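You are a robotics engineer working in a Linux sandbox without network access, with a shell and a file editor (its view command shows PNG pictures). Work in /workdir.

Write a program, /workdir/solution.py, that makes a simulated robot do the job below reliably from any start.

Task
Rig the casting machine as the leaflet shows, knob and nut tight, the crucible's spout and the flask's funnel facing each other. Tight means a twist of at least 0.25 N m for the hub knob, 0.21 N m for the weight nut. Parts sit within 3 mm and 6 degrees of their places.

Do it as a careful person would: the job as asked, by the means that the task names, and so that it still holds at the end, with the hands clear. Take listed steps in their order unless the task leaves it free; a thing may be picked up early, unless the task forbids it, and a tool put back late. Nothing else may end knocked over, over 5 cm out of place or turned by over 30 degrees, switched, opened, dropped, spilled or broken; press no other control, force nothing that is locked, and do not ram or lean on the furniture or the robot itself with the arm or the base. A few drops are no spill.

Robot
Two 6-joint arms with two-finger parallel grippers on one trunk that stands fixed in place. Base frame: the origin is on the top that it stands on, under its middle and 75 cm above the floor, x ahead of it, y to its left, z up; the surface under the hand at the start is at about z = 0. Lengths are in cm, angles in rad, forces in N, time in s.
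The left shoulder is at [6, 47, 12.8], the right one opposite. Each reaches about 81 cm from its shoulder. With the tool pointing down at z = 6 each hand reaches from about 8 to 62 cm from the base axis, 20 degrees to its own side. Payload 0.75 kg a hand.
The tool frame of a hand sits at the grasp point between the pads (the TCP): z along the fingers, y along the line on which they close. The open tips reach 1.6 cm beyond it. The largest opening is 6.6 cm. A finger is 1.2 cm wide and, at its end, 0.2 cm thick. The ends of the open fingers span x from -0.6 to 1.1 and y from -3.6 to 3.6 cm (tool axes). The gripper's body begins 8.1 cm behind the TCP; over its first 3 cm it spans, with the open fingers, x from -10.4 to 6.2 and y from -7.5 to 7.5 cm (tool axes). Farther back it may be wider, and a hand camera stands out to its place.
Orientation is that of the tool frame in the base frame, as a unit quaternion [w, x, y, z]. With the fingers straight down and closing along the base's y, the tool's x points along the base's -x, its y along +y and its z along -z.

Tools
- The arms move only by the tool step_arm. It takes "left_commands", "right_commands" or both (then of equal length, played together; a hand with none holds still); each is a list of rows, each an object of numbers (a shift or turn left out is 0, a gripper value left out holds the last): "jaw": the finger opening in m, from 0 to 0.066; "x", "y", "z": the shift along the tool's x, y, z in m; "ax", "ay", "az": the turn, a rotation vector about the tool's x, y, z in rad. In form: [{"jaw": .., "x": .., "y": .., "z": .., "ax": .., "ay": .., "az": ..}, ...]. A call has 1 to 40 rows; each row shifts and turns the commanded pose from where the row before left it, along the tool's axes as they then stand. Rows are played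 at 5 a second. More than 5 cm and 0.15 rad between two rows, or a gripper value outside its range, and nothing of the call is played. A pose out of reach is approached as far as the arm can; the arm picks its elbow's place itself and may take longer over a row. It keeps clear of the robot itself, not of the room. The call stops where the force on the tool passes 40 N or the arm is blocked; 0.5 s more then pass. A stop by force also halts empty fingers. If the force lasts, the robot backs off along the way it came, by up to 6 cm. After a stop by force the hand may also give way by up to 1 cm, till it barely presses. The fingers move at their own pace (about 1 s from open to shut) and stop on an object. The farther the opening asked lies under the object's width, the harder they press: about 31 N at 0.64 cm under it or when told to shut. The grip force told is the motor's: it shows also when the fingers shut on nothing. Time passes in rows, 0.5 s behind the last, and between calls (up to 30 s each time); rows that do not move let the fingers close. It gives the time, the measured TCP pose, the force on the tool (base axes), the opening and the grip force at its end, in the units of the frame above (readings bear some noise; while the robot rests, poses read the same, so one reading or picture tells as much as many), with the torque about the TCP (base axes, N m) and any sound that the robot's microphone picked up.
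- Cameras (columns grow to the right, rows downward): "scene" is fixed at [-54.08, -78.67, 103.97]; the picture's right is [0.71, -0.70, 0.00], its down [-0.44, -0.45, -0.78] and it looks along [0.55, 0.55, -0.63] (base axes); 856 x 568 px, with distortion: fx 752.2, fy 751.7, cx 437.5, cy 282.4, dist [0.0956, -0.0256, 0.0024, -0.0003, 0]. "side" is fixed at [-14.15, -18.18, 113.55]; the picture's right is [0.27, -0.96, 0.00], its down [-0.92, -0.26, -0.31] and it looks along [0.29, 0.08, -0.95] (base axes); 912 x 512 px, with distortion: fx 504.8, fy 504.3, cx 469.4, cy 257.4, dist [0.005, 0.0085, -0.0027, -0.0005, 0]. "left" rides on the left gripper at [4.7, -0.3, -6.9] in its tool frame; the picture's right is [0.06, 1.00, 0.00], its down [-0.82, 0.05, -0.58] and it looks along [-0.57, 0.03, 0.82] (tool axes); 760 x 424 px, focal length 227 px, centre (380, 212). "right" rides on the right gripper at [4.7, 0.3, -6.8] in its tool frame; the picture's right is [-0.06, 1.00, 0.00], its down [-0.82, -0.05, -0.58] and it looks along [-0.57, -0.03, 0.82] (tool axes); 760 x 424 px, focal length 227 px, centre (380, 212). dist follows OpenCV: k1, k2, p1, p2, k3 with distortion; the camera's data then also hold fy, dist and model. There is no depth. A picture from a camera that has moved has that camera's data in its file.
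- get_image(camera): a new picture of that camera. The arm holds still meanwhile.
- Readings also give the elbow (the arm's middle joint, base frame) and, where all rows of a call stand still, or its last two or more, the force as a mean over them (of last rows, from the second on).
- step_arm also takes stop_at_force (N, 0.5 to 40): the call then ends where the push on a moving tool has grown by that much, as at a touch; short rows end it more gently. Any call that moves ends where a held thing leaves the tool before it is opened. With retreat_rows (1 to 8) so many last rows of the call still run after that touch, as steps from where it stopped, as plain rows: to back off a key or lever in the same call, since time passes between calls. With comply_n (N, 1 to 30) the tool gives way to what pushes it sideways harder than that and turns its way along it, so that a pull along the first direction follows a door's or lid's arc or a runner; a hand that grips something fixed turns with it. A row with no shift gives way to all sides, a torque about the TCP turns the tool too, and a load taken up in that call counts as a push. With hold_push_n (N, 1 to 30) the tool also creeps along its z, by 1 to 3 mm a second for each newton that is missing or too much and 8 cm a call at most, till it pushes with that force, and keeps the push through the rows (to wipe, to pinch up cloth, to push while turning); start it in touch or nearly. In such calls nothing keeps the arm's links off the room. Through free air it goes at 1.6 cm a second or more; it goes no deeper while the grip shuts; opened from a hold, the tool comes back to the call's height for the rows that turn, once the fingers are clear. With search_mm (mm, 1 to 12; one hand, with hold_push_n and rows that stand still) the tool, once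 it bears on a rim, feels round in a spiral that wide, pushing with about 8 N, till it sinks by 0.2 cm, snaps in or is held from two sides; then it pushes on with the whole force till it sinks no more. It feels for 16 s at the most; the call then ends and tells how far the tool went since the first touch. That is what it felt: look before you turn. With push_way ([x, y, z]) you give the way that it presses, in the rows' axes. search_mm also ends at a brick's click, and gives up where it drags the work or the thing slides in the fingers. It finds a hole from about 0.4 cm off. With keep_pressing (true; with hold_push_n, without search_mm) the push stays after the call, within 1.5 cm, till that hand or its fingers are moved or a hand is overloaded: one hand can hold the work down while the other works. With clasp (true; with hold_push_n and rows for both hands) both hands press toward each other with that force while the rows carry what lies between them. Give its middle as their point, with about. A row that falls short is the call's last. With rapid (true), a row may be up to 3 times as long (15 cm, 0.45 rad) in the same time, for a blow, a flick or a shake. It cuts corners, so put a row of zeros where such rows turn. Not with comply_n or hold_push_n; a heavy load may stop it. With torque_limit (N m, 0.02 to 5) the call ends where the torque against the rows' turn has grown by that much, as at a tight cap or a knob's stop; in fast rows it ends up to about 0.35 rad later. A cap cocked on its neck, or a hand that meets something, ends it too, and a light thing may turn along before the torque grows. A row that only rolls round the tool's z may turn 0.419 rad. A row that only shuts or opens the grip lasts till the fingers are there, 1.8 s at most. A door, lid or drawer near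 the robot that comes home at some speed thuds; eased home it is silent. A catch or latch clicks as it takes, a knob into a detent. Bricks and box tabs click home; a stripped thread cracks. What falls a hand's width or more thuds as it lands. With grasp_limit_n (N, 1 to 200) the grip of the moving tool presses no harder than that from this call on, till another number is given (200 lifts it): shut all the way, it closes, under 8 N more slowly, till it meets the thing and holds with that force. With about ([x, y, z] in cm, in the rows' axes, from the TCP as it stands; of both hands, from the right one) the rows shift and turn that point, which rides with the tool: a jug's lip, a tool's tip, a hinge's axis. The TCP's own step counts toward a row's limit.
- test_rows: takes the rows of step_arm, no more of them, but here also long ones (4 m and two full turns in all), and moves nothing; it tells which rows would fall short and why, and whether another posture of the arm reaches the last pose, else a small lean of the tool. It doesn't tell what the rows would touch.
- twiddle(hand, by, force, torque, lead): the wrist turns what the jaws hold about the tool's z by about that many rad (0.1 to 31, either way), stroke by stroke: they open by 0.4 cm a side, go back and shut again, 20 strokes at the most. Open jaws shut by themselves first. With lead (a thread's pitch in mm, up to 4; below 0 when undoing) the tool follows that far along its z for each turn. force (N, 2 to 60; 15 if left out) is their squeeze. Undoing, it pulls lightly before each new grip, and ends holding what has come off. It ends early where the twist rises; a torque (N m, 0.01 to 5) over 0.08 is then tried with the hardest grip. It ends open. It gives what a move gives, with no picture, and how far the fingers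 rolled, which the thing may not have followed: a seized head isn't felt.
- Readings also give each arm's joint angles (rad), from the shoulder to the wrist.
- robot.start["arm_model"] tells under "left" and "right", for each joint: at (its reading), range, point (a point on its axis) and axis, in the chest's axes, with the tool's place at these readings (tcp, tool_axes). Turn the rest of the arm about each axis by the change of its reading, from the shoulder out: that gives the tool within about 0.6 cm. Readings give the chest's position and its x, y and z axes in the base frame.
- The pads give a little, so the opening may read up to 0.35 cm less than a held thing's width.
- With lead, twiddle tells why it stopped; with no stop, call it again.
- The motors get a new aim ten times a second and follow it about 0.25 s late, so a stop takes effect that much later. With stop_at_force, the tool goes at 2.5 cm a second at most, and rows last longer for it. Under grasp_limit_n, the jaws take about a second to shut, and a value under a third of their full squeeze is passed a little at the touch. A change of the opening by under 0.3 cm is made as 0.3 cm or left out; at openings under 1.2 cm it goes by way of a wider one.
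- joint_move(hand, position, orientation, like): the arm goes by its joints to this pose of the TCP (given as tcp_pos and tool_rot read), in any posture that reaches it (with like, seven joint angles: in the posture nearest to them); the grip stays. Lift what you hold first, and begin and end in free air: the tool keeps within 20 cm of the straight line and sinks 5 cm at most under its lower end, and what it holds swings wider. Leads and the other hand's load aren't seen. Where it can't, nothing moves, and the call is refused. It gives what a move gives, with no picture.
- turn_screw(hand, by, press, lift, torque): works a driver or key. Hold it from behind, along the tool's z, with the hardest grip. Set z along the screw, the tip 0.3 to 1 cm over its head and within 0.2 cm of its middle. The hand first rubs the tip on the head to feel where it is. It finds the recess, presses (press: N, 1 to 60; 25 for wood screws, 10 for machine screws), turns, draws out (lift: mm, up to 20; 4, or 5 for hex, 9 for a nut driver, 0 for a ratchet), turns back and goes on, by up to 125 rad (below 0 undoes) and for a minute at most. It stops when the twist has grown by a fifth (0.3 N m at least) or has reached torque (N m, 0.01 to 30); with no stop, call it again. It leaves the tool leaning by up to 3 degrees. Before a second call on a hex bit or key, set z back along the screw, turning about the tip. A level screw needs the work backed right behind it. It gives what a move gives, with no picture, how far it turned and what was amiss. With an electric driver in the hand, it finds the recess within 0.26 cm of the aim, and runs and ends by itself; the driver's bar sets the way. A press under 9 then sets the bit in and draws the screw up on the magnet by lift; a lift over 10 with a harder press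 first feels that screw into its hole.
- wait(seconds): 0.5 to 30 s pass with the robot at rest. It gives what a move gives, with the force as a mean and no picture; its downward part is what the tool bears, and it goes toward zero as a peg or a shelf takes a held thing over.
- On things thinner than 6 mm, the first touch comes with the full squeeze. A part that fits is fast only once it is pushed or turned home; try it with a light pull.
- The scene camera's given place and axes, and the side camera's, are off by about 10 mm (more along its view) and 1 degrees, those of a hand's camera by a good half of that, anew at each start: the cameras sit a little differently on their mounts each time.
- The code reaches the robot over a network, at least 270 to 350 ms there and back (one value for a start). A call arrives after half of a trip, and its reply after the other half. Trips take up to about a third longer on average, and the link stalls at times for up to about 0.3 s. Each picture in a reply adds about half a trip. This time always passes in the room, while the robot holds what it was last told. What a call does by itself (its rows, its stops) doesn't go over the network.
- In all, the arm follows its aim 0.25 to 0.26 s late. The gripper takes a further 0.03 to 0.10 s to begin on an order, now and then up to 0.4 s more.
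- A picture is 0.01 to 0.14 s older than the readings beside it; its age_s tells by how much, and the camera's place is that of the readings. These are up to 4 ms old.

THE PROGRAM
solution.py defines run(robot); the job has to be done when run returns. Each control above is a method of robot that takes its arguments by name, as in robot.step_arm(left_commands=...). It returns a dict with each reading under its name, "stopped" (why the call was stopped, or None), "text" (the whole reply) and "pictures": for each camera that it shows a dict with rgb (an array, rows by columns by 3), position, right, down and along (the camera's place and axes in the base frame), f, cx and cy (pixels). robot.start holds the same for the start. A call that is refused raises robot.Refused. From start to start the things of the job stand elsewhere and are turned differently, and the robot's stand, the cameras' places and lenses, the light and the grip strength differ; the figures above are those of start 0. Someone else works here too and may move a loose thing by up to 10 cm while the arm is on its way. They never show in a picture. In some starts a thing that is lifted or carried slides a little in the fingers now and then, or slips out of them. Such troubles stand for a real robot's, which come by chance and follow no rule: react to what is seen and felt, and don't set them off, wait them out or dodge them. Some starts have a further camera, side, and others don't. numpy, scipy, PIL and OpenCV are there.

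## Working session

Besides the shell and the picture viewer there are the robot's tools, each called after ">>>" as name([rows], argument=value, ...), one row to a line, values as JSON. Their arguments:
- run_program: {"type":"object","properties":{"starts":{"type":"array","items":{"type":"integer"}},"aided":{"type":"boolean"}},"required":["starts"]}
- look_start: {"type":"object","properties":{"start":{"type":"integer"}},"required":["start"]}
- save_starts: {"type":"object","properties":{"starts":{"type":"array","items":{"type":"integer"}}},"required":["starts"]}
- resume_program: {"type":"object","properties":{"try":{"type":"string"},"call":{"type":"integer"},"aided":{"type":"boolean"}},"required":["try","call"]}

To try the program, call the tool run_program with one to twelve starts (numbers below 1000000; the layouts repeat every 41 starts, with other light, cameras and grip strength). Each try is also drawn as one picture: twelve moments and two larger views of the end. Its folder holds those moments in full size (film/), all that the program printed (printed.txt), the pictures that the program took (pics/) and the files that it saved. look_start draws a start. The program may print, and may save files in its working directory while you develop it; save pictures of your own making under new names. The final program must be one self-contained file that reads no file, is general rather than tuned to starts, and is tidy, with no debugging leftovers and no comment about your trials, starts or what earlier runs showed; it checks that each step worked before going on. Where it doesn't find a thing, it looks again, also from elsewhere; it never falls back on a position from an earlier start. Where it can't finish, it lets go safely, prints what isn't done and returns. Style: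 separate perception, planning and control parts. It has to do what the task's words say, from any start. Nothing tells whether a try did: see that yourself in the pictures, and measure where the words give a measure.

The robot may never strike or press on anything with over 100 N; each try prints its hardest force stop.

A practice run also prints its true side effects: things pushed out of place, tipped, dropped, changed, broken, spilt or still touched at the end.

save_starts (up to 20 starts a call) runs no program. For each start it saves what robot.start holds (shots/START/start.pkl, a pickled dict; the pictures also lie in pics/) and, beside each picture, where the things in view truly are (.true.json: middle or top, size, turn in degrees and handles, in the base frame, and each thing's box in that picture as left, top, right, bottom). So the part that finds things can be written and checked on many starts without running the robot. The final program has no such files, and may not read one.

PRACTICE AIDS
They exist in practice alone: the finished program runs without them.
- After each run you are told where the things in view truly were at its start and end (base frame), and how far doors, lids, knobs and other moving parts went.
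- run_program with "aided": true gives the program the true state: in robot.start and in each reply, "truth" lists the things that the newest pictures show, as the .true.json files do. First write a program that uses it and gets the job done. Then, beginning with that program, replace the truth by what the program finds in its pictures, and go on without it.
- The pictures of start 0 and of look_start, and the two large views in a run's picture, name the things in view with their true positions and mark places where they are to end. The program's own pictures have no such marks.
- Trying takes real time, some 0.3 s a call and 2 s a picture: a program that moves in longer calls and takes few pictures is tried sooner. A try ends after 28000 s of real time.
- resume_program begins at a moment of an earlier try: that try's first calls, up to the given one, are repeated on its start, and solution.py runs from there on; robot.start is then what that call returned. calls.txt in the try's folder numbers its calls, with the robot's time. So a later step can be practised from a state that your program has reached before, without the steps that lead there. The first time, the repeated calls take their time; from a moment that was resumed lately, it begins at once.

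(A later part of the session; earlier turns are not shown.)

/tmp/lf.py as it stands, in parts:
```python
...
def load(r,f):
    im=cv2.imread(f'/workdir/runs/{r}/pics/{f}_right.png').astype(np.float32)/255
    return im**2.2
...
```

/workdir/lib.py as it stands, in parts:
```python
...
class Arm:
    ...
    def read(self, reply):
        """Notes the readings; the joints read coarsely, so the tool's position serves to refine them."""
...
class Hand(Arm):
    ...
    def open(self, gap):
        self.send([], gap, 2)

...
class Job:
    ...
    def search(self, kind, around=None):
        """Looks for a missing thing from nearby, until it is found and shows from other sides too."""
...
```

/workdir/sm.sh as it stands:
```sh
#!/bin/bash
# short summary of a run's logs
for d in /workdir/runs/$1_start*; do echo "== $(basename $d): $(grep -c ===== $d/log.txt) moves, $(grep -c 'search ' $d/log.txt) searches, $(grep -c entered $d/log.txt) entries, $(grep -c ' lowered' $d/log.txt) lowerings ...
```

```bash
cd /workdir; ./sm.sh 043; cat > /tmp/s.py <<'E'
import re,glob,numpy as np,ast
rows=[]
for d in sorted(glob.glob('/workdir/runs/0[34]*_start*')):
    if int(d.split('/')[-1][:3])<36: continue
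    L=open(d+'/log.txt').read().splitlines(); last={}
    for l in L:
        m=re.search(r"placed (.*?) \[(.*?)\] \('truth', (\[.*?\]), (.*?), (.*?)\)",l)
        if m: last[m[1]]=(np.array(m[2].split(),float),np.array(ast.literal_eval(m[3])),float(m[4]),float(m[5]))
    if all(k in last for k in('crucible','carriage','flask','cradle')):
        w=lambda a:(a+90)%180-90
        rows.append((d.split('/')[-1],last['crucible'][0][5],w(last['crucible'][2]-last['carriage'][2]),last['crucible'][3],last['flask'][0][1],10*(last['flask'][1][1]-last['cradle'][1][1]),w(last['flask'][2]-last['cradle'][2]),w(last['cradle'][2]+90)))
a=np.array([r[1:] for r in rows]); print(len(a)); np.set_printoptions(precision=1,suppress=True,linewidth=200)
for i,n in enumerate(['cruc seen yaw','cruc true yaw','cruc tilt','flask seen y','flask true y','flask yaw','bar yaw']): print(n,a[:,i].mean().round(2),a[:,i].std().round(2),np.sort(a[:,i])[[0,1,2,-3,-2,-1]])
print((a[:,0]-a[:,1]).std(), [r[:3] for r in rows if abs(r[2])>2.5])
E
./py /tmp/s.py
```

```text
== 043_start123: 16 moves, 1 searches, 17 entries, 15 lowerings
[250] TROUBLE the casting arm does not go onto its place |[278] TROUBLE the left arm was held up (the held thing left the tool|[282] lost casting arm|

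== 043_start130: 15 moves, 1 searches, 12 entries, 15 lowerings
[36] missing ['washer']|

== 043_start131: 16 moves, 1 searches, 12 entries, 13 lowerings
[708] TROUBLE the right arm was held up (the held thing left the tool|[712] lost cradle|

== 043_start132: 15 moves, 1 searches, 12 entries, 13 lowerings
[643] lost cradle|

== 043_start133: 14 moves, 1 searches, 12 entries, 16 lowerings
[429] TROUBLE the left arm was held up (the held thing left the tool|[433] lost weight nut|

== 043_start134: 13 moves, 0 searches, 13 entries, 15 lowerings

== 043_start135: 14 moves, 0 searches, 12 entries, 13 lowerings

== 043_start136: 16 moves, 1 searches, 14 entries, 13 lowerings
[64] TROUBLE the machine does not show |[186] lost hub knob|

62
cruc seen yaw 0.2 1.02 [-2.2 -2.1 -1.6  2.3  2.5  3.4]
cruc true yaw -0.1 1.19 [-3. -3. -2.  3.  3.  3.]
cruc tilt 0.0 0.0 [0. 0. 0. 0. 0. 0.]
flask seen y -0.3 0.83 [-2.1 -1.8 -1.6  1.   1.4  1.4]
flask true y -0.32 1.0 [-2. -2. -2.  1.  2.  3.]
flask yaw 0.31 0.61 [-1. -1. -1.  1.  2.  2.]
bar yaw -0.21 0.65 [-1. -1. -1.  1.  1.  2.]
0.715940108761918 [('036_start33', np.float64(-2.1), -3.0), ('036_start48', np.float64(3.4), 3.0), ('036_start63', np.float64(2.3), 3.0), ('042_start126', np.float64(0.1), 3.0), ('043_start123', np.float64(-2.2), -3.0)]
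```

```bash
cd /workdir && cat >> /tmp/s.py <<'E'
print([(r[0],r[4],round(r[5],1)) for r in rows if abs(r[5])>1.5 or abs(r[4])>1.3])
E
./py /tmp/s.py | tail -1; cat x_dev.py | head -80
```

```text
[('036_start38', np.float64(-1.8), np.float64(-2.0)), ('037_start84', np.float64(1.4), np.float64(2.0)), ('037_start90', np.float64(-1.0), np.float64(-2.0)), ('039_start101', np.float64(-1.6), np.float64(-1.0)), ('040_start110', np.float64(-0.8), np.float64(-2.0)), ('040_start111', np.float64(-1.5), np.float64(0.0)), ('041_start117', np.float64(-1.3), np.float64(-2.0)), ('042_start121', np.float64(1.4), np.float64(3.0)), ('043_start123', np.float64(-1.6), np.float64(-2.0)), ('043_start136', np.float64(-2.1), np.float64(-2.0))]
import pickle, time, os, traceback, sys
np.set_printoptions(precision=2,suppress=True,linewidth=170)
class EndOfRecord(BaseException): pass
def records(folder):
    with open(folder+'/record.pkl','rb') as f:
        while True:
            try: yield pickle.load(f)
            except EOFError: return
class Refused(Exception): pass
class Proxy:
    """records the replies; can replay the first calls of an earlier record"""
    def __init__(self,robot,folder=None,upto=10**9,record=True):
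        self.robot=robot; self.n=0; self.upto=upto if folder else 0; self.truth={}; self.last=None
        self.Refused=robot.Refused if robot else Refused
        self.old=records(folder) if folder else None
        self.start=next(self.old) if folder else dict(robot.start)
        self.f=open('record.pkl','wb') if record else None
        self.save(self.start); self.note(self.start)
    def save(self,x):
        if self.f: pickle.dump(x,self.f); self.f.flush()
    def note(self,r):
        self.last=r
        if r.get('truth'): self.truth=r['truth']
    def __getattr__(self,name):
        def call(**kw):
            self.n+=1
            if self.n<=self.upto:
                try: oname,okw,r=next(self.old)
                except StopIteration: raise EndOfRecord()
                if oname!=name: print('REPLAY MISMATCH',self.n,oname,name); raise EndOfRecord()
            else:
                if self.robot is None: raise EndOfRecord()
                try: r=dict(getattr(self.robot,name)(**kw))
                except self.robot.Refused as e: r=dict(refused=str(e))
            self.save((name,kw,r))
            if 'refused' in r: raise self.Refused(r['refused'])
            self.note(r); return r
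        return call
PROXY=None; LOGF=sys.stdout
def D(*a):
    if PROXY.n>=PROXY.upto or PROXY.robot is None: print('[%d]'%PROXY.n,*a,flush=True,file=LOGF)
def mmdeg(d): return np.round(d*[10,10,10,57.3,57.3,57.3],1)
def run(robot):
    global PROXY,LOGF
    LOGF=open('log.txt','w')
    cfg=open('/workdir/resume.txt').read().split() if os.path.exists('/workdir/resume.txt') and 'arm_model' not in robot.start or robot.start['clock']>0.5 else []
    PROXY=Proxy(robot,'/workdir/runs/'+cfg[0],int(cfg[1])) if cfg else Proxy(robot)
    t0=time.process_time()
    try: main(PROXY)
    except Exception: traceback.print_exc(file=LOGF); print(traceback.format_exc()[-200:])
    import resource
    print('calls',PROXY.n,'cpu %.0f'%(time.process_time()-t0),'MB',resource.getrusage(0).ru_maxrss//1024)

def state(A): return 'gap %.2f/%.0f F %s Tz %.2f j5 %.2f'%(A.gap,A.reply[A.side+'_finger_force'],np.round(A.force,1),A.reply[A.side+'_ft_torque'][2],A.q[5])
def TRUTH(thing):
    c=[t for t in PROXY.truth if thing.kind.name.split()[-1] == t['name'].split()[-1].replace('counter','')]
    if not c: return ''
    t=min(c,key=lambda t:np.linalg.norm(thing.middle-t['centre'])); return 'truth',t['centre'],t['yaw'],t['tilt']
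```

```bash
cd /workdir && for r in 042_start121 043_start136 036_start38 037_start84 039_start101; do echo == $r; awk '/===== flask/{p=1} /===== crucible/{p=0} p' runs/$r/log.txt | grep -E "centre|lead|placed|lowered|=====" | cut -c1-150 | tail -14; grep -E "placed (flask|cradle)" runs/$r/log.txt | cut -c1-130; done
```

```text
== 042_start121
[723] ===== flask : flask cost 1.7 (1, 2, 0) 0.0 None [30.08  2.95  2.58] tilt 0.01
[770] lowered [ 0.4  1.8  0.8  0.3 -0.2  0.5] gap 4.92/33 F [1.8 1.8 2.3] Tz -0.03 j5 2.49
[770] centre -0.18 [ 0.4  1.8  0.8  0.3 -0.2  0.5] gap 4.92/33 F [1.8 1.8 2.3] Tz -0.03 j5 2.49
[772]   lead 0.1 -0.02 gap 4.92/32 F [ 1.1  2.2 -2.4] Tz -0.02 j5 2.48
[773]   lead 0.2 -0.01 gap 4.92/33 F [ 1.6  3.  -1.9] Tz -0.01 j5 2.47
[774]   lead 0.3 0.07 gap 4.92/33 F [ 2.8  4.6 -1.2] Tz -0.03 j5 2.47
[775]   lead 0.4 0.27 gap 4.92/33 F [ 2.8  4.2 -1.6] Tz -0.04 j5 2.47
[776] centre 0.10 [ 0.2 -1.   1.1  0.6 -0.2  1.4] gap 4.92/33 F [ 2.8  4.2 -1.6] Tz -0.04 j5 2.47
[778]   lead 0.1 -0.15 gap 4.92/33 F [-3.1 -3.4 -2.5] Tz 0.00 j5 2.47
[779] centre -0.07 [ 1.4  0.7  2.2  0.6 -0.2  1.4] gap 4.92/33 F [-3.1 -3.4 -2.5] Tz 0.00 j5 2.47
[786] placed flask [ 0.3  1.1 -0.5 -2.6  0.1  0.4] ('truth', [37.5, 2.5, 11.0], -90.0, 17)
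[721] placed cradle [ 0.5 -1.  -0.4  0.5  0.1 -0. ] ('truth', [37.5, 2.2, 8.8], 90.0, 0)
[786] placed flask [ 0.3  1.1 -0.5 -2.6  0.1  0.4] ('truth', [37.5, 2.5, 11.0], -90.0, 17)
[925] placed flask [-0.   1.4 -0.  -0.6  0.1  0.2] ('truth', [37.5, 2.5, 11.0], -90.0, 17)
== 043_start136
[782] ===== flask : flask cost 4.3 (1, 2, 12) None [ 20.   -31.     2.49] [ 15.9  -35.08   2.3 ] tilt 0.04
[799] ===== flask : flask cost 0.0 (1, 0, 0) 0.0 None [ 19.98 -30.8    2.49] tilt 0.01
[845] lowered [ 0.7  2.5  0.6 -0.4 -0.4 -0.3] gap 4.91/33 F [-0.   0.1  7.4] Tz -0.01 j5 2.45
[845] centre -0.25 [ 0.7  2.5  0.6 -0.4 -0.4 -0.3] gap 4.91/33 F [-0.   0.1  7.4] Tz -0.01 j5 2.45
[847]   lead 0.1 -0.01 gap 4.91/33 F [ 0.9  1.9 -1.6] Tz -0.01 j5 2.45
[848]   lead 0.2 0.04 gap 4.91/33 F [ 1.8  2.6 -2.2] Tz -0.01 j5 2.45
[849]   lead 0.3 0.05 gap 4.91/33 F [ 2.3  3.3 -0.9] Tz -0.01 j5 2.45
[850]   lead 0.4 0.12 gap 4.91/33 F [ 2.2  3.5 -1.5] Tz -0.01 j5 2.45
[851]   lead 0.5 0.28 gap 4.91/33 F [ 2.3  3.5 -0.9] Tz -0.01 j5 2.45
[852] centre 0.03 [ 0.5 -0.3  0.6 -0.5 -0.6 -0.1] gap 4.91/33 F [ 2.3  3.5 -0.9] Tz -0.01 j5 2.45
[858] placed flask [-0.1 -1.8  1.1 -2.6  0.1 -1.1] ('truth', [37.5, -7.9, 11.0], -91.0, 1)
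[779] placed cradle [ 0.4  0.3 -1.   0.8 -0.1 -0.1] ('truth', [37.5, -7.7, 8.8], -90.0, 0)
[858] placed flask [-0.1 -1.8  1.1 -2.6  0.1 -1.1] ('truth', [37.5, -7.9, 11.0], -91.0, 1)
[974] placed flask [ 0.  -2.1 -0.4  0.   0.  -0.2] ('truth', [37.5, -7.9, 11.0], -91.0, 1)
== 036_start38
[835] ===== flask : flask cost 0.0 (1, 0, 0) 0.0 None [ 47.27 -30.88   2.37] tilt 0.02
[865] lowered [ 0.7  1.1  0.5 -0.7 -0.1 -0.2] gap 4.93/32 F [-0.8  0.   8.7] Tz 0.04 j5 2.51
[865] centre -0.11 [ 0.7  1.1  0.5 -0.7 -0.1 -0.2] gap 4.93/32 F [-0.8  0.   8.7] Tz 0.04 j5 2.51
[867]   lead 0.1 0.05 gap 4.93/33 F [ 1.2  2.2 -1.6] Tz -0.06 j5 2.51
[868] centre 0.01 [ 0.5 -0.1  0.5 -1.  -0.   0.3] gap 4.93/33 F [ 1.2  2.2 -1.6] Tz -0.06 j5 2.51
[874] placed flask [-0.5 -0.8  2.4 -1.5 -0.1 -1.9] ('truth', [37.5, -7.8, 11.0], -90.0, 4)
[876] placed flask [ 0.4 -1.7 -0.   1.3  0.   0.2] ('truth', [37.5, -7.8, 11.0], -90.0, 4)
[833] placed cradle [ 0.3  0.7 -0.9 -0.2  0.4 -0.3] ('truth', [37.5, -7.6, 8.8], -90.0, 0)
[874] placed flask [-0.5 -0.8  2.4 -1.5 -0.1 -1.9] ('truth', [37.5, -7.8, 11.0], -90.0, 4)
[876] placed flask [ 0.4 -1.7 -0.   1.3  0.   0.2] ('truth', [37.5, -7.8, 11.0], -90.0, 4)
[999] placed flask [-0.2 -1.8  0.6 -0.9 -0.   0.1] ('truth', [37.5, -7.8, 11.0], -90.0, 4)
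== 037_start84
[678] ===== flask : flask cost 0.1 (1, 0, 12) 0.0 None [ 27.36 -29.52   2.41] tilt 0.01
[725] lowered [-0.3  1.3  1.2  0.1 -0.1  0.5] gap 4.92/33 F [-0.1  0.6  5.7] Tz -0.09 j5 -0.49
[725] centre -0.13 [-0.3  1.3  1.2  0.1 -0.1  0.5] gap 4.92/33 F [-0.1  0.6  5.7] Tz -0.09 j5 -0.49
[727]   lead 0.1 0.13 gap 4.92/32 F [ 1.3  1.8 -2.1] Tz -0.02 j5 -0.49
[728] centre -0.07 [0.4 0.6 2.5 0.1 0.1 0.5] gap 4.92/32 F [ 1.3  1.8 -2.1] Tz -0.02 j5 -0.49
[734] placed flask [ 0.2  1.1  0.8 -0.2 -0.   0.1] ('truth', [32.6, -2.4, 11.0], -90.0, 3)
[676] placed cradle [-0.1 -0.1  0.1 -0.1  0.2 -0.4] ('truth', [32.5, -2.7, 8.8], -90.0, 0)
[734] placed flask [ 0.2  1.1  0.8 -0.2 -0.   0.1] ('truth', [32.6, -2.4, 11.0], -90.0, 3)
[843] placed flask [ 0.6  1.4  1.5 -0.3 -0.   0. ] ('truth', [32.6, -2.5, 11.0], -90.0, 4)
== 039_start101
[688] ===== flask : flask cost 1.8 (1, 2, 0) 0.0 None [ 33.94 -17.33   2.33] tilt 0.02
[740] lowered [-0.2  2.6  1.   0.2 -0.7  0.5] gap 4.92/33 F [ 0.4 -0.4  7. ] Tz -0.06 j5 2.47
[740] centre -0.26 [-0.2  2.6  1.   0.2 -0.7  0.5] gap 4.92/33 F [ 0.4 -0.4  7. ] Tz -0.06 j5 2.47
[742]   lead 0.1 0.11 gap 4.92/33 F [ 1.8  2.7 -1.8] Tz 0.00 j5 2.46
[743]   lead 0.2 0.14 gap 4.92/33 F [ 2.9  4.3 -1.3] Tz -0.04 j5 2.46
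[744]   lead 0.3 0.14 gap 4.92/33 F [ 2.9  4.  -1.6] Tz -0.05 j5 2.46
[745]   lead 0.4 0.27 gap 4.92/33 F [ 3.2  4.1 -1.4] Tz -0.04 j5 2.46
[746] centre 0.06 [-0.1 -0.6  1.2 -0.  -0.8  1. ] gap 4.92/33 F [ 3.2  4.1 -1.4] Tz -0.04 j5 2.46
[753] placed flask [-0.2 -1.4  1.2 -3.   0.   1.2] ('truth', [37.3, 2.2, 11.0], -89.0, 2)
[685] placed cradle [ 0.2 -0.7  0.3 -0.2  0.2 -0.1] ('truth', [37.4, 2.3, 8.8], 89.0, 0)
[753] placed flask [-0.2 -1.4  1.2 -3.   0.   1.2] ('truth', [37.3, 2.2, 11.0], -89.0, 2)
[904] placed flask [-0.3 -1.6  0.2 -2.1  0.   1. ] ('truth', [37.3, 2.2, 11.0], -89.0, 3)
```

```bash
cd /workdir && cat > /tmp/s2.py <<'E'
import re,glob,numpy as np,ast
rows=[]
for d in sorted(glob.glob('/workdir/runs/0[34]*_start*')):
    if int(d.split('/')[-1][:3])<36: continue
    L=open(d+'/log.txt').read().splitlines(); last={}
    for l in L:
        m=re.search(r"placed (.*?) \[(.*?)\] \('truth', (\[.*?\]), (.*?), (.*?)\)",l)
        if m: last[m[1]]=(np.array(m[2].split(),float),np.array(ast.literal_eval(m[3])),float(m[4]),float(m[5]))
    if all(k in last for k in('crucible','carriage','flask','cradle')):
        s=np.round(last['hub knob'][1][:2]/2.5,0)*2.5+[0,0]; s[1]=np.round((last['hub knob'][1][1]-1.5)/5)*5+1.5
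        rows.append((d.split('/')[-1],*(10*(last['flask'][1][:2]-s+[0,14.2])),*(10*(last['weight nut'][1][:2]-s-[0,11.5])),last['casting arm'][2]+90))
a=np.array([r[1:] for r in rows]); np.set_printoptions(precision=1,suppress=True,linewidth=200)
for i,n in enumerate(['flask x','flask y','nut x','nut y','bar yaw']): print(n,a[:,i].mean().round(2),a[:,i].std().round(2),np.sort(a[:,i])[[0,1,2,3,-4,-3,-2,-1]])
print([(r[0],np.round(r[1:],0).tolist()) for r in rows if np.hypot(*r[1:3])>2.3])
E
./py /tmp/s2.py
```

```text
flask x -0.19 1.35 [-3. -2. -2. -2.  2.  3.  4.  5.]
flask y 0.05 0.96 [-2. -2. -1. -1.  2.  2.  2.  2.]
nut x 0.47 0.95 [-3. -2. -2. -1.  2.  2.  2.  2.]
nut y 0.0 0.0 [0. 0. 0. 0. 0. 0. 0. 0.]
bar yaw -0.05 0.49 [-1. -1. -1. -1.  1.  1.  1.  2.]
[('036_start48', [-3.0, -1.0, 2.0, 0.0, -1.0]), ('039_start102', [4.0, 0.0, -2.0, 0.0, 1.0]), ('039_start103', [5.0, 2.0, -3.0, 0.0, 2.0]), ('040_start109', [3.0, 0.0, -2.0, 0.0, 1.0])]
```

```bash
cd /workdir && cat > /tmp/s3.py <<'E'
import sys,pickle,re
def recs(run):
    with open('/workdir/runs/%s/record.pkl'%run,'rb') as f:
        while True:
            try: yield pickle.load(f)
            except EOFError: return
for run in sys.argv[1:]:
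    print('==',run); last=None; ev=[]
    for n,r in enumerate(recs(run)):
        if n==0: continue
        for t in r[2].get('truth') or []:
            if t['name']=='casting arm' and t['centre'][2]>9 and abs(t['yaw']+90)<8:
                k=(t['yaw'],t['centre'][0])
                if k!=last: ev.append((n,'yaw %s x %s z %s'%(*k,t['centre'][2]))); last=k
    for l in open('/workdir/runs/%s/log.txt'%run):
        m=re.match(r'\[(\d+)\] (===== .*? :|centre \S+|placed casting arm \[.*?\])',l)
        if m: ev.append((int(m[1]),m[2]))
    print(' | '.join('%d %s'%e for e in sorted(ev))[:1500])
E
./py /tmp/s3.py 036_start48 039_start102 039_start103 040_start109
```

```text
== 036_start48
51 ===== casting arm : | 69 ===== casting arm : | 87 ===== casting arm : | 97 yaw -90.0 x 37.5 z 15.6 | 99 yaw -90.0 x 37.7 z 14.7 | 101 yaw -89.0 x 37.3 z 13.6 | 103 yaw -89.0 x 37.7 z 14.1 | 105 yaw -89.0 x 37.6 z 14.0 | 109 yaw -89.0 x 37.7 z 13.8 | 111 yaw -89.0 x 37.6 z 13.7 | 119 yaw -89.0 x 37.7 z 13.6 | 121 yaw -89.0 x 37.5 z 13.6 | 122 yaw -89.0 x 37.6 z 13.6 | 124 yaw -89.0 x 37.7 z 13.6 | 126 yaw -89.0 x 37.5 z 13.5 | 127 yaw -89.0 x 37.6 z 13.7 | 129 yaw -89.0 x 37.7 z 13.7 | 132 yaw -89.0 x 37.6 z 13.6 | 138 yaw -89.0 x 37.7 z 13.4 | 140 yaw -89.0 x 37.6 z 13.4 | 144 yaw -89.0 x 37.7 z 13.4 | 147 yaw -89.0 x 37.6 z 13.3 | 158 yaw -89.0 x 37.5 z 11.5 | 159 yaw -89.0 x 37.7 z 11.5 | 160 yaw -89.0 x 37.6 z 11.4 | 161 yaw -89.0 x 37.5 z 11.5 | 162 yaw -89.0 x 37.7 z 11.5 | 163 yaw -89.0 x 37.6 z 11.4 | 164 yaw -89.0 x 37.5 z 11.4 | 166 yaw -90.0 x 37.5 z 11.4 | 169 yaw -90.0 x 37.7 z 11.5 | 170 yaw -90.0 x 37.4 z 11.5 | 171 yaw -90.0 x 37.6 z 11.4 | 172 yaw -90.0 x 37.7 z 11.5 | 173 yaw -90.0 x 37.4 z 11.5 | 174 yaw -90.0 x 37.6 z 11.4 | 175 yaw -90.0 x 37.7 z 11.4 | 177 yaw -89.0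 x 37.7 z 11.5 | 179 ===== casting arm : | 188 yaw -91.0 x 37.5 z 11.2 | 189 yaw -91.0 x 37.4 z 10.7 | 190 yaw -91.0 x 37.5 z 10.3 | 191 yaw -91.0 x 37.4 z 10.0 | 195 centre -0.18 | 200 centre -0.09 | 204 ===== washer : | 204 placed casting arm [-0.2 -0.1  0.7  1.7 -0.1 -0.8] | 248 yaw -91.0 x 37.5 z 9.9 | 250 yaw -91.0 x 37.4 z 9.9 | 253 ===== hub knob : | 271 ===== hub knob : | 370 yaw -91
== 039_start102
36 ===== casting arm : | 53 ===== casting arm : | 71 ===== casting arm : | 80 yaw -90.0 x 32.7 z 16.2 | 82 yaw -90.0 x 32.5 z 14.5 | 84 yaw -89.0 x 32.7 z 13.9 | 86 yaw -89.0 x 32.6 z 13.8 | 88 yaw -89.0 x 32.3 z 13.5 | 89 yaw -90.0 x 32.5 z 13.4 | 91 yaw -90.0 x 32.4 z 13.4 | 92 yaw -90.0 x 32.6 z 13.3 | 95 yaw -90.0 x 32.5 z 13.3 | 100 yaw -90.0 x 32.6 z 13.1 | 103 yaw -90.0 x 32.5 z 12.9 | 105 yaw -89.0 x 32.6 z 12.6 | 110 yaw -90.0 x 32.5 z 11.5 | 111 yaw -89.0 x 32.7 z 11.4 | 114 yaw -89.0 x 32.6 z 10.4 | 115 yaw -90.0 x 32.6 z 10.1 | 118 centre -0.13 | 120 yaw -89.0 x 32.6 z 9.9 | 122 centre 0.02 | 126 ===== washer : | 126 placed casting arm [0.1 0.  2.  3.1 0.2 0.5] | 189 ===== hub knob : | 206 ===== hub knob : | 331 ===== weight : | 345 ===== weight : | 347 ===== weight : | 406 ===== weight : | 466 ===== weight : | 520 ===== weight nut : | 638 ===== carriage : | 687 ===== cradle : | 746 ===== flask : | 788 centre -0.11 | 791 centre 0.01 | 797 ===== crucible : | 841 ===== stop rod :
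== 039_start103
36 ===== casting arm : | 55 ===== casting arm : | 73 ===== casting arm : | 88 ===== casting arm : | 105 ===== casting arm : | 124 ===== casting arm : | 133 yaw -91.0 x 37.1 z 17.0 | 136 yaw -89.0 x 37.8 z 13.9 | 138 yaw -90.0 x 37.5 z 13.8 | 140 yaw -90.0 x 37.4 z 13.6 | 141 yaw -90.0 x 37.3 z 13.6 | 143 yaw -90.0 x 37.4 z 13.4 | 144 yaw -90.0 x 37.5 z 13.4 | 145 yaw -90.0 x 37.4 z 13.4 | 149 yaw -90.0 x 37.5 z 13.4 | 154 yaw -90.0 x 37.4 z 13.3 | 155 yaw -90.0 x 37.5 z 13.3 | 156 yaw -90.0 x 37.4 z 13.2 | 157 yaw -90.0 x 37.5 z 13.2 | 162 yaw -90.0 x 37.4 z 12.9 | 164 yaw -91.0 x 37.5 z 12.0 | 167 yaw -90.0 x 37.5 z 11.5 | 169 yaw -90.0 x 37.4 z 11.6 | 170 yaw -90.0 x 37.6 z 11.6 | 171 yaw -90.0 x 37.5 z 11.5 | 172 yaw -90.0 x 37.4 z 10.9 | 174 yaw -90.0 x 37.5 z 10.3 | 178 centre -0.01 | 182 ===== washer : | 182 placed casting arm [ 0.1 -0.1  1.2  1.9  0.2 -0.1] | 416 ===== washer : | 422 yaw -89.0 x 37.5 z 9.9 | 426 ===== washer : | 894 ===== washer : | 1465 ===== washer : | 1474 yaw -88.0 x 37.6 z 10.0 | 1598 placed casting arm [0.2 0.3 2.2 3.6 0.3 2.1] | 1822 ===== washer : | 1894 ===== hub knob : | 2017 ===== weight : | 2103 ===== weight : | 2108 ===== weight : | 2163 ===== weight : | 2190 ===== weight : | 2248 ===== weight nut : | 2360 ===== carriage : | 2387 ===== carriage : | 2437 ===== cradle : | 2463 ===== cradle : | 2514 ===== flask : | 2562 centre -0.29 | 2572 centre -0.08 | 2579 centre -0.04 | 2585 ===== crucible : | 2650 ===== stop rod :
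== 040_start109
36 ===== casting arm : | 45 yaw -90.0 x 38.0 z 16.6 | 47 yaw -90.0 x 37.1 z 14.2 | 49 yaw -90.0 x 37.6 z 14.1 | 50 yaw -90.0 x 37.5 z 14.1 | 54 yaw -90.0 x 37.6 z 13.8 | 62 yaw -90.0 x 37.5 z 13.7 | 64 yaw -90.0 x 37.6 z 13.7 | 67 yaw -90.0 x 37.5 z 13.6 | 71 yaw -90.0 x 37.7 z 13.5 | 73 yaw -90.0 x 37.6 z 13.5 | 74 yaw -90.0 x 37.5 z 13.5 | 75 yaw -90.0 x 37.6 z 13.4 | 78 yaw -90.0 x 37.5 z 13.5 | 80 yaw -90.0 x 37.6 z 13.5 | 85 yaw -90.0 x 37.5 z 13.4 | 88 yaw -90.0 x 37.7 z 13.4 | 89 yaw -90.0 x 37.6 z 13.3 | 93 yaw -90.0 x 37.5 z 13.1 | 96 yaw -89.0 x 37.6 z 12.3 | 101 yaw -89.0 x 37.5 z 11.5 | 102 yaw -88.0 x 37.7 z 11.3 | 104 yaw -89.0 x 37.6 z 10.5 | 105 yaw -88.0 x 37.6 z 10.1 | 109 centre 0.23 | 113 yaw -89.0 x 37.6 z 9.9 | 114 centre -0.01 | 118 ===== washer : | 118 placed casting arm [0.2 0.2 2.2 3.8 0.5 0.1] | 168 ===== hub knob : | 187 ===== hub knob : | 288 ===== weight : | 353 ===== weight : | 422 ===== weight : | 476 ===== weight nut : | 615 ===== carriage : | 651 ===== cradle : | 713 ===== flask : | 730 ===== flask : | 783 centre -0.27 | 790 centre -0.00 | 796 ===== crucible : | 855 ===== stop rod :
```

```bash
cd /workdir; ls start0/pics; ./py - <<'E'
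from PIL import Image
print(Image.open('/workdir/runs/043_start136/film.png').size)
E
```

```text
000_left.json
000_left.png
000_right.json
000_right.png
000_scene.json
000_scene.png
000_side.json
000_side.png
(1280, 1000)
```

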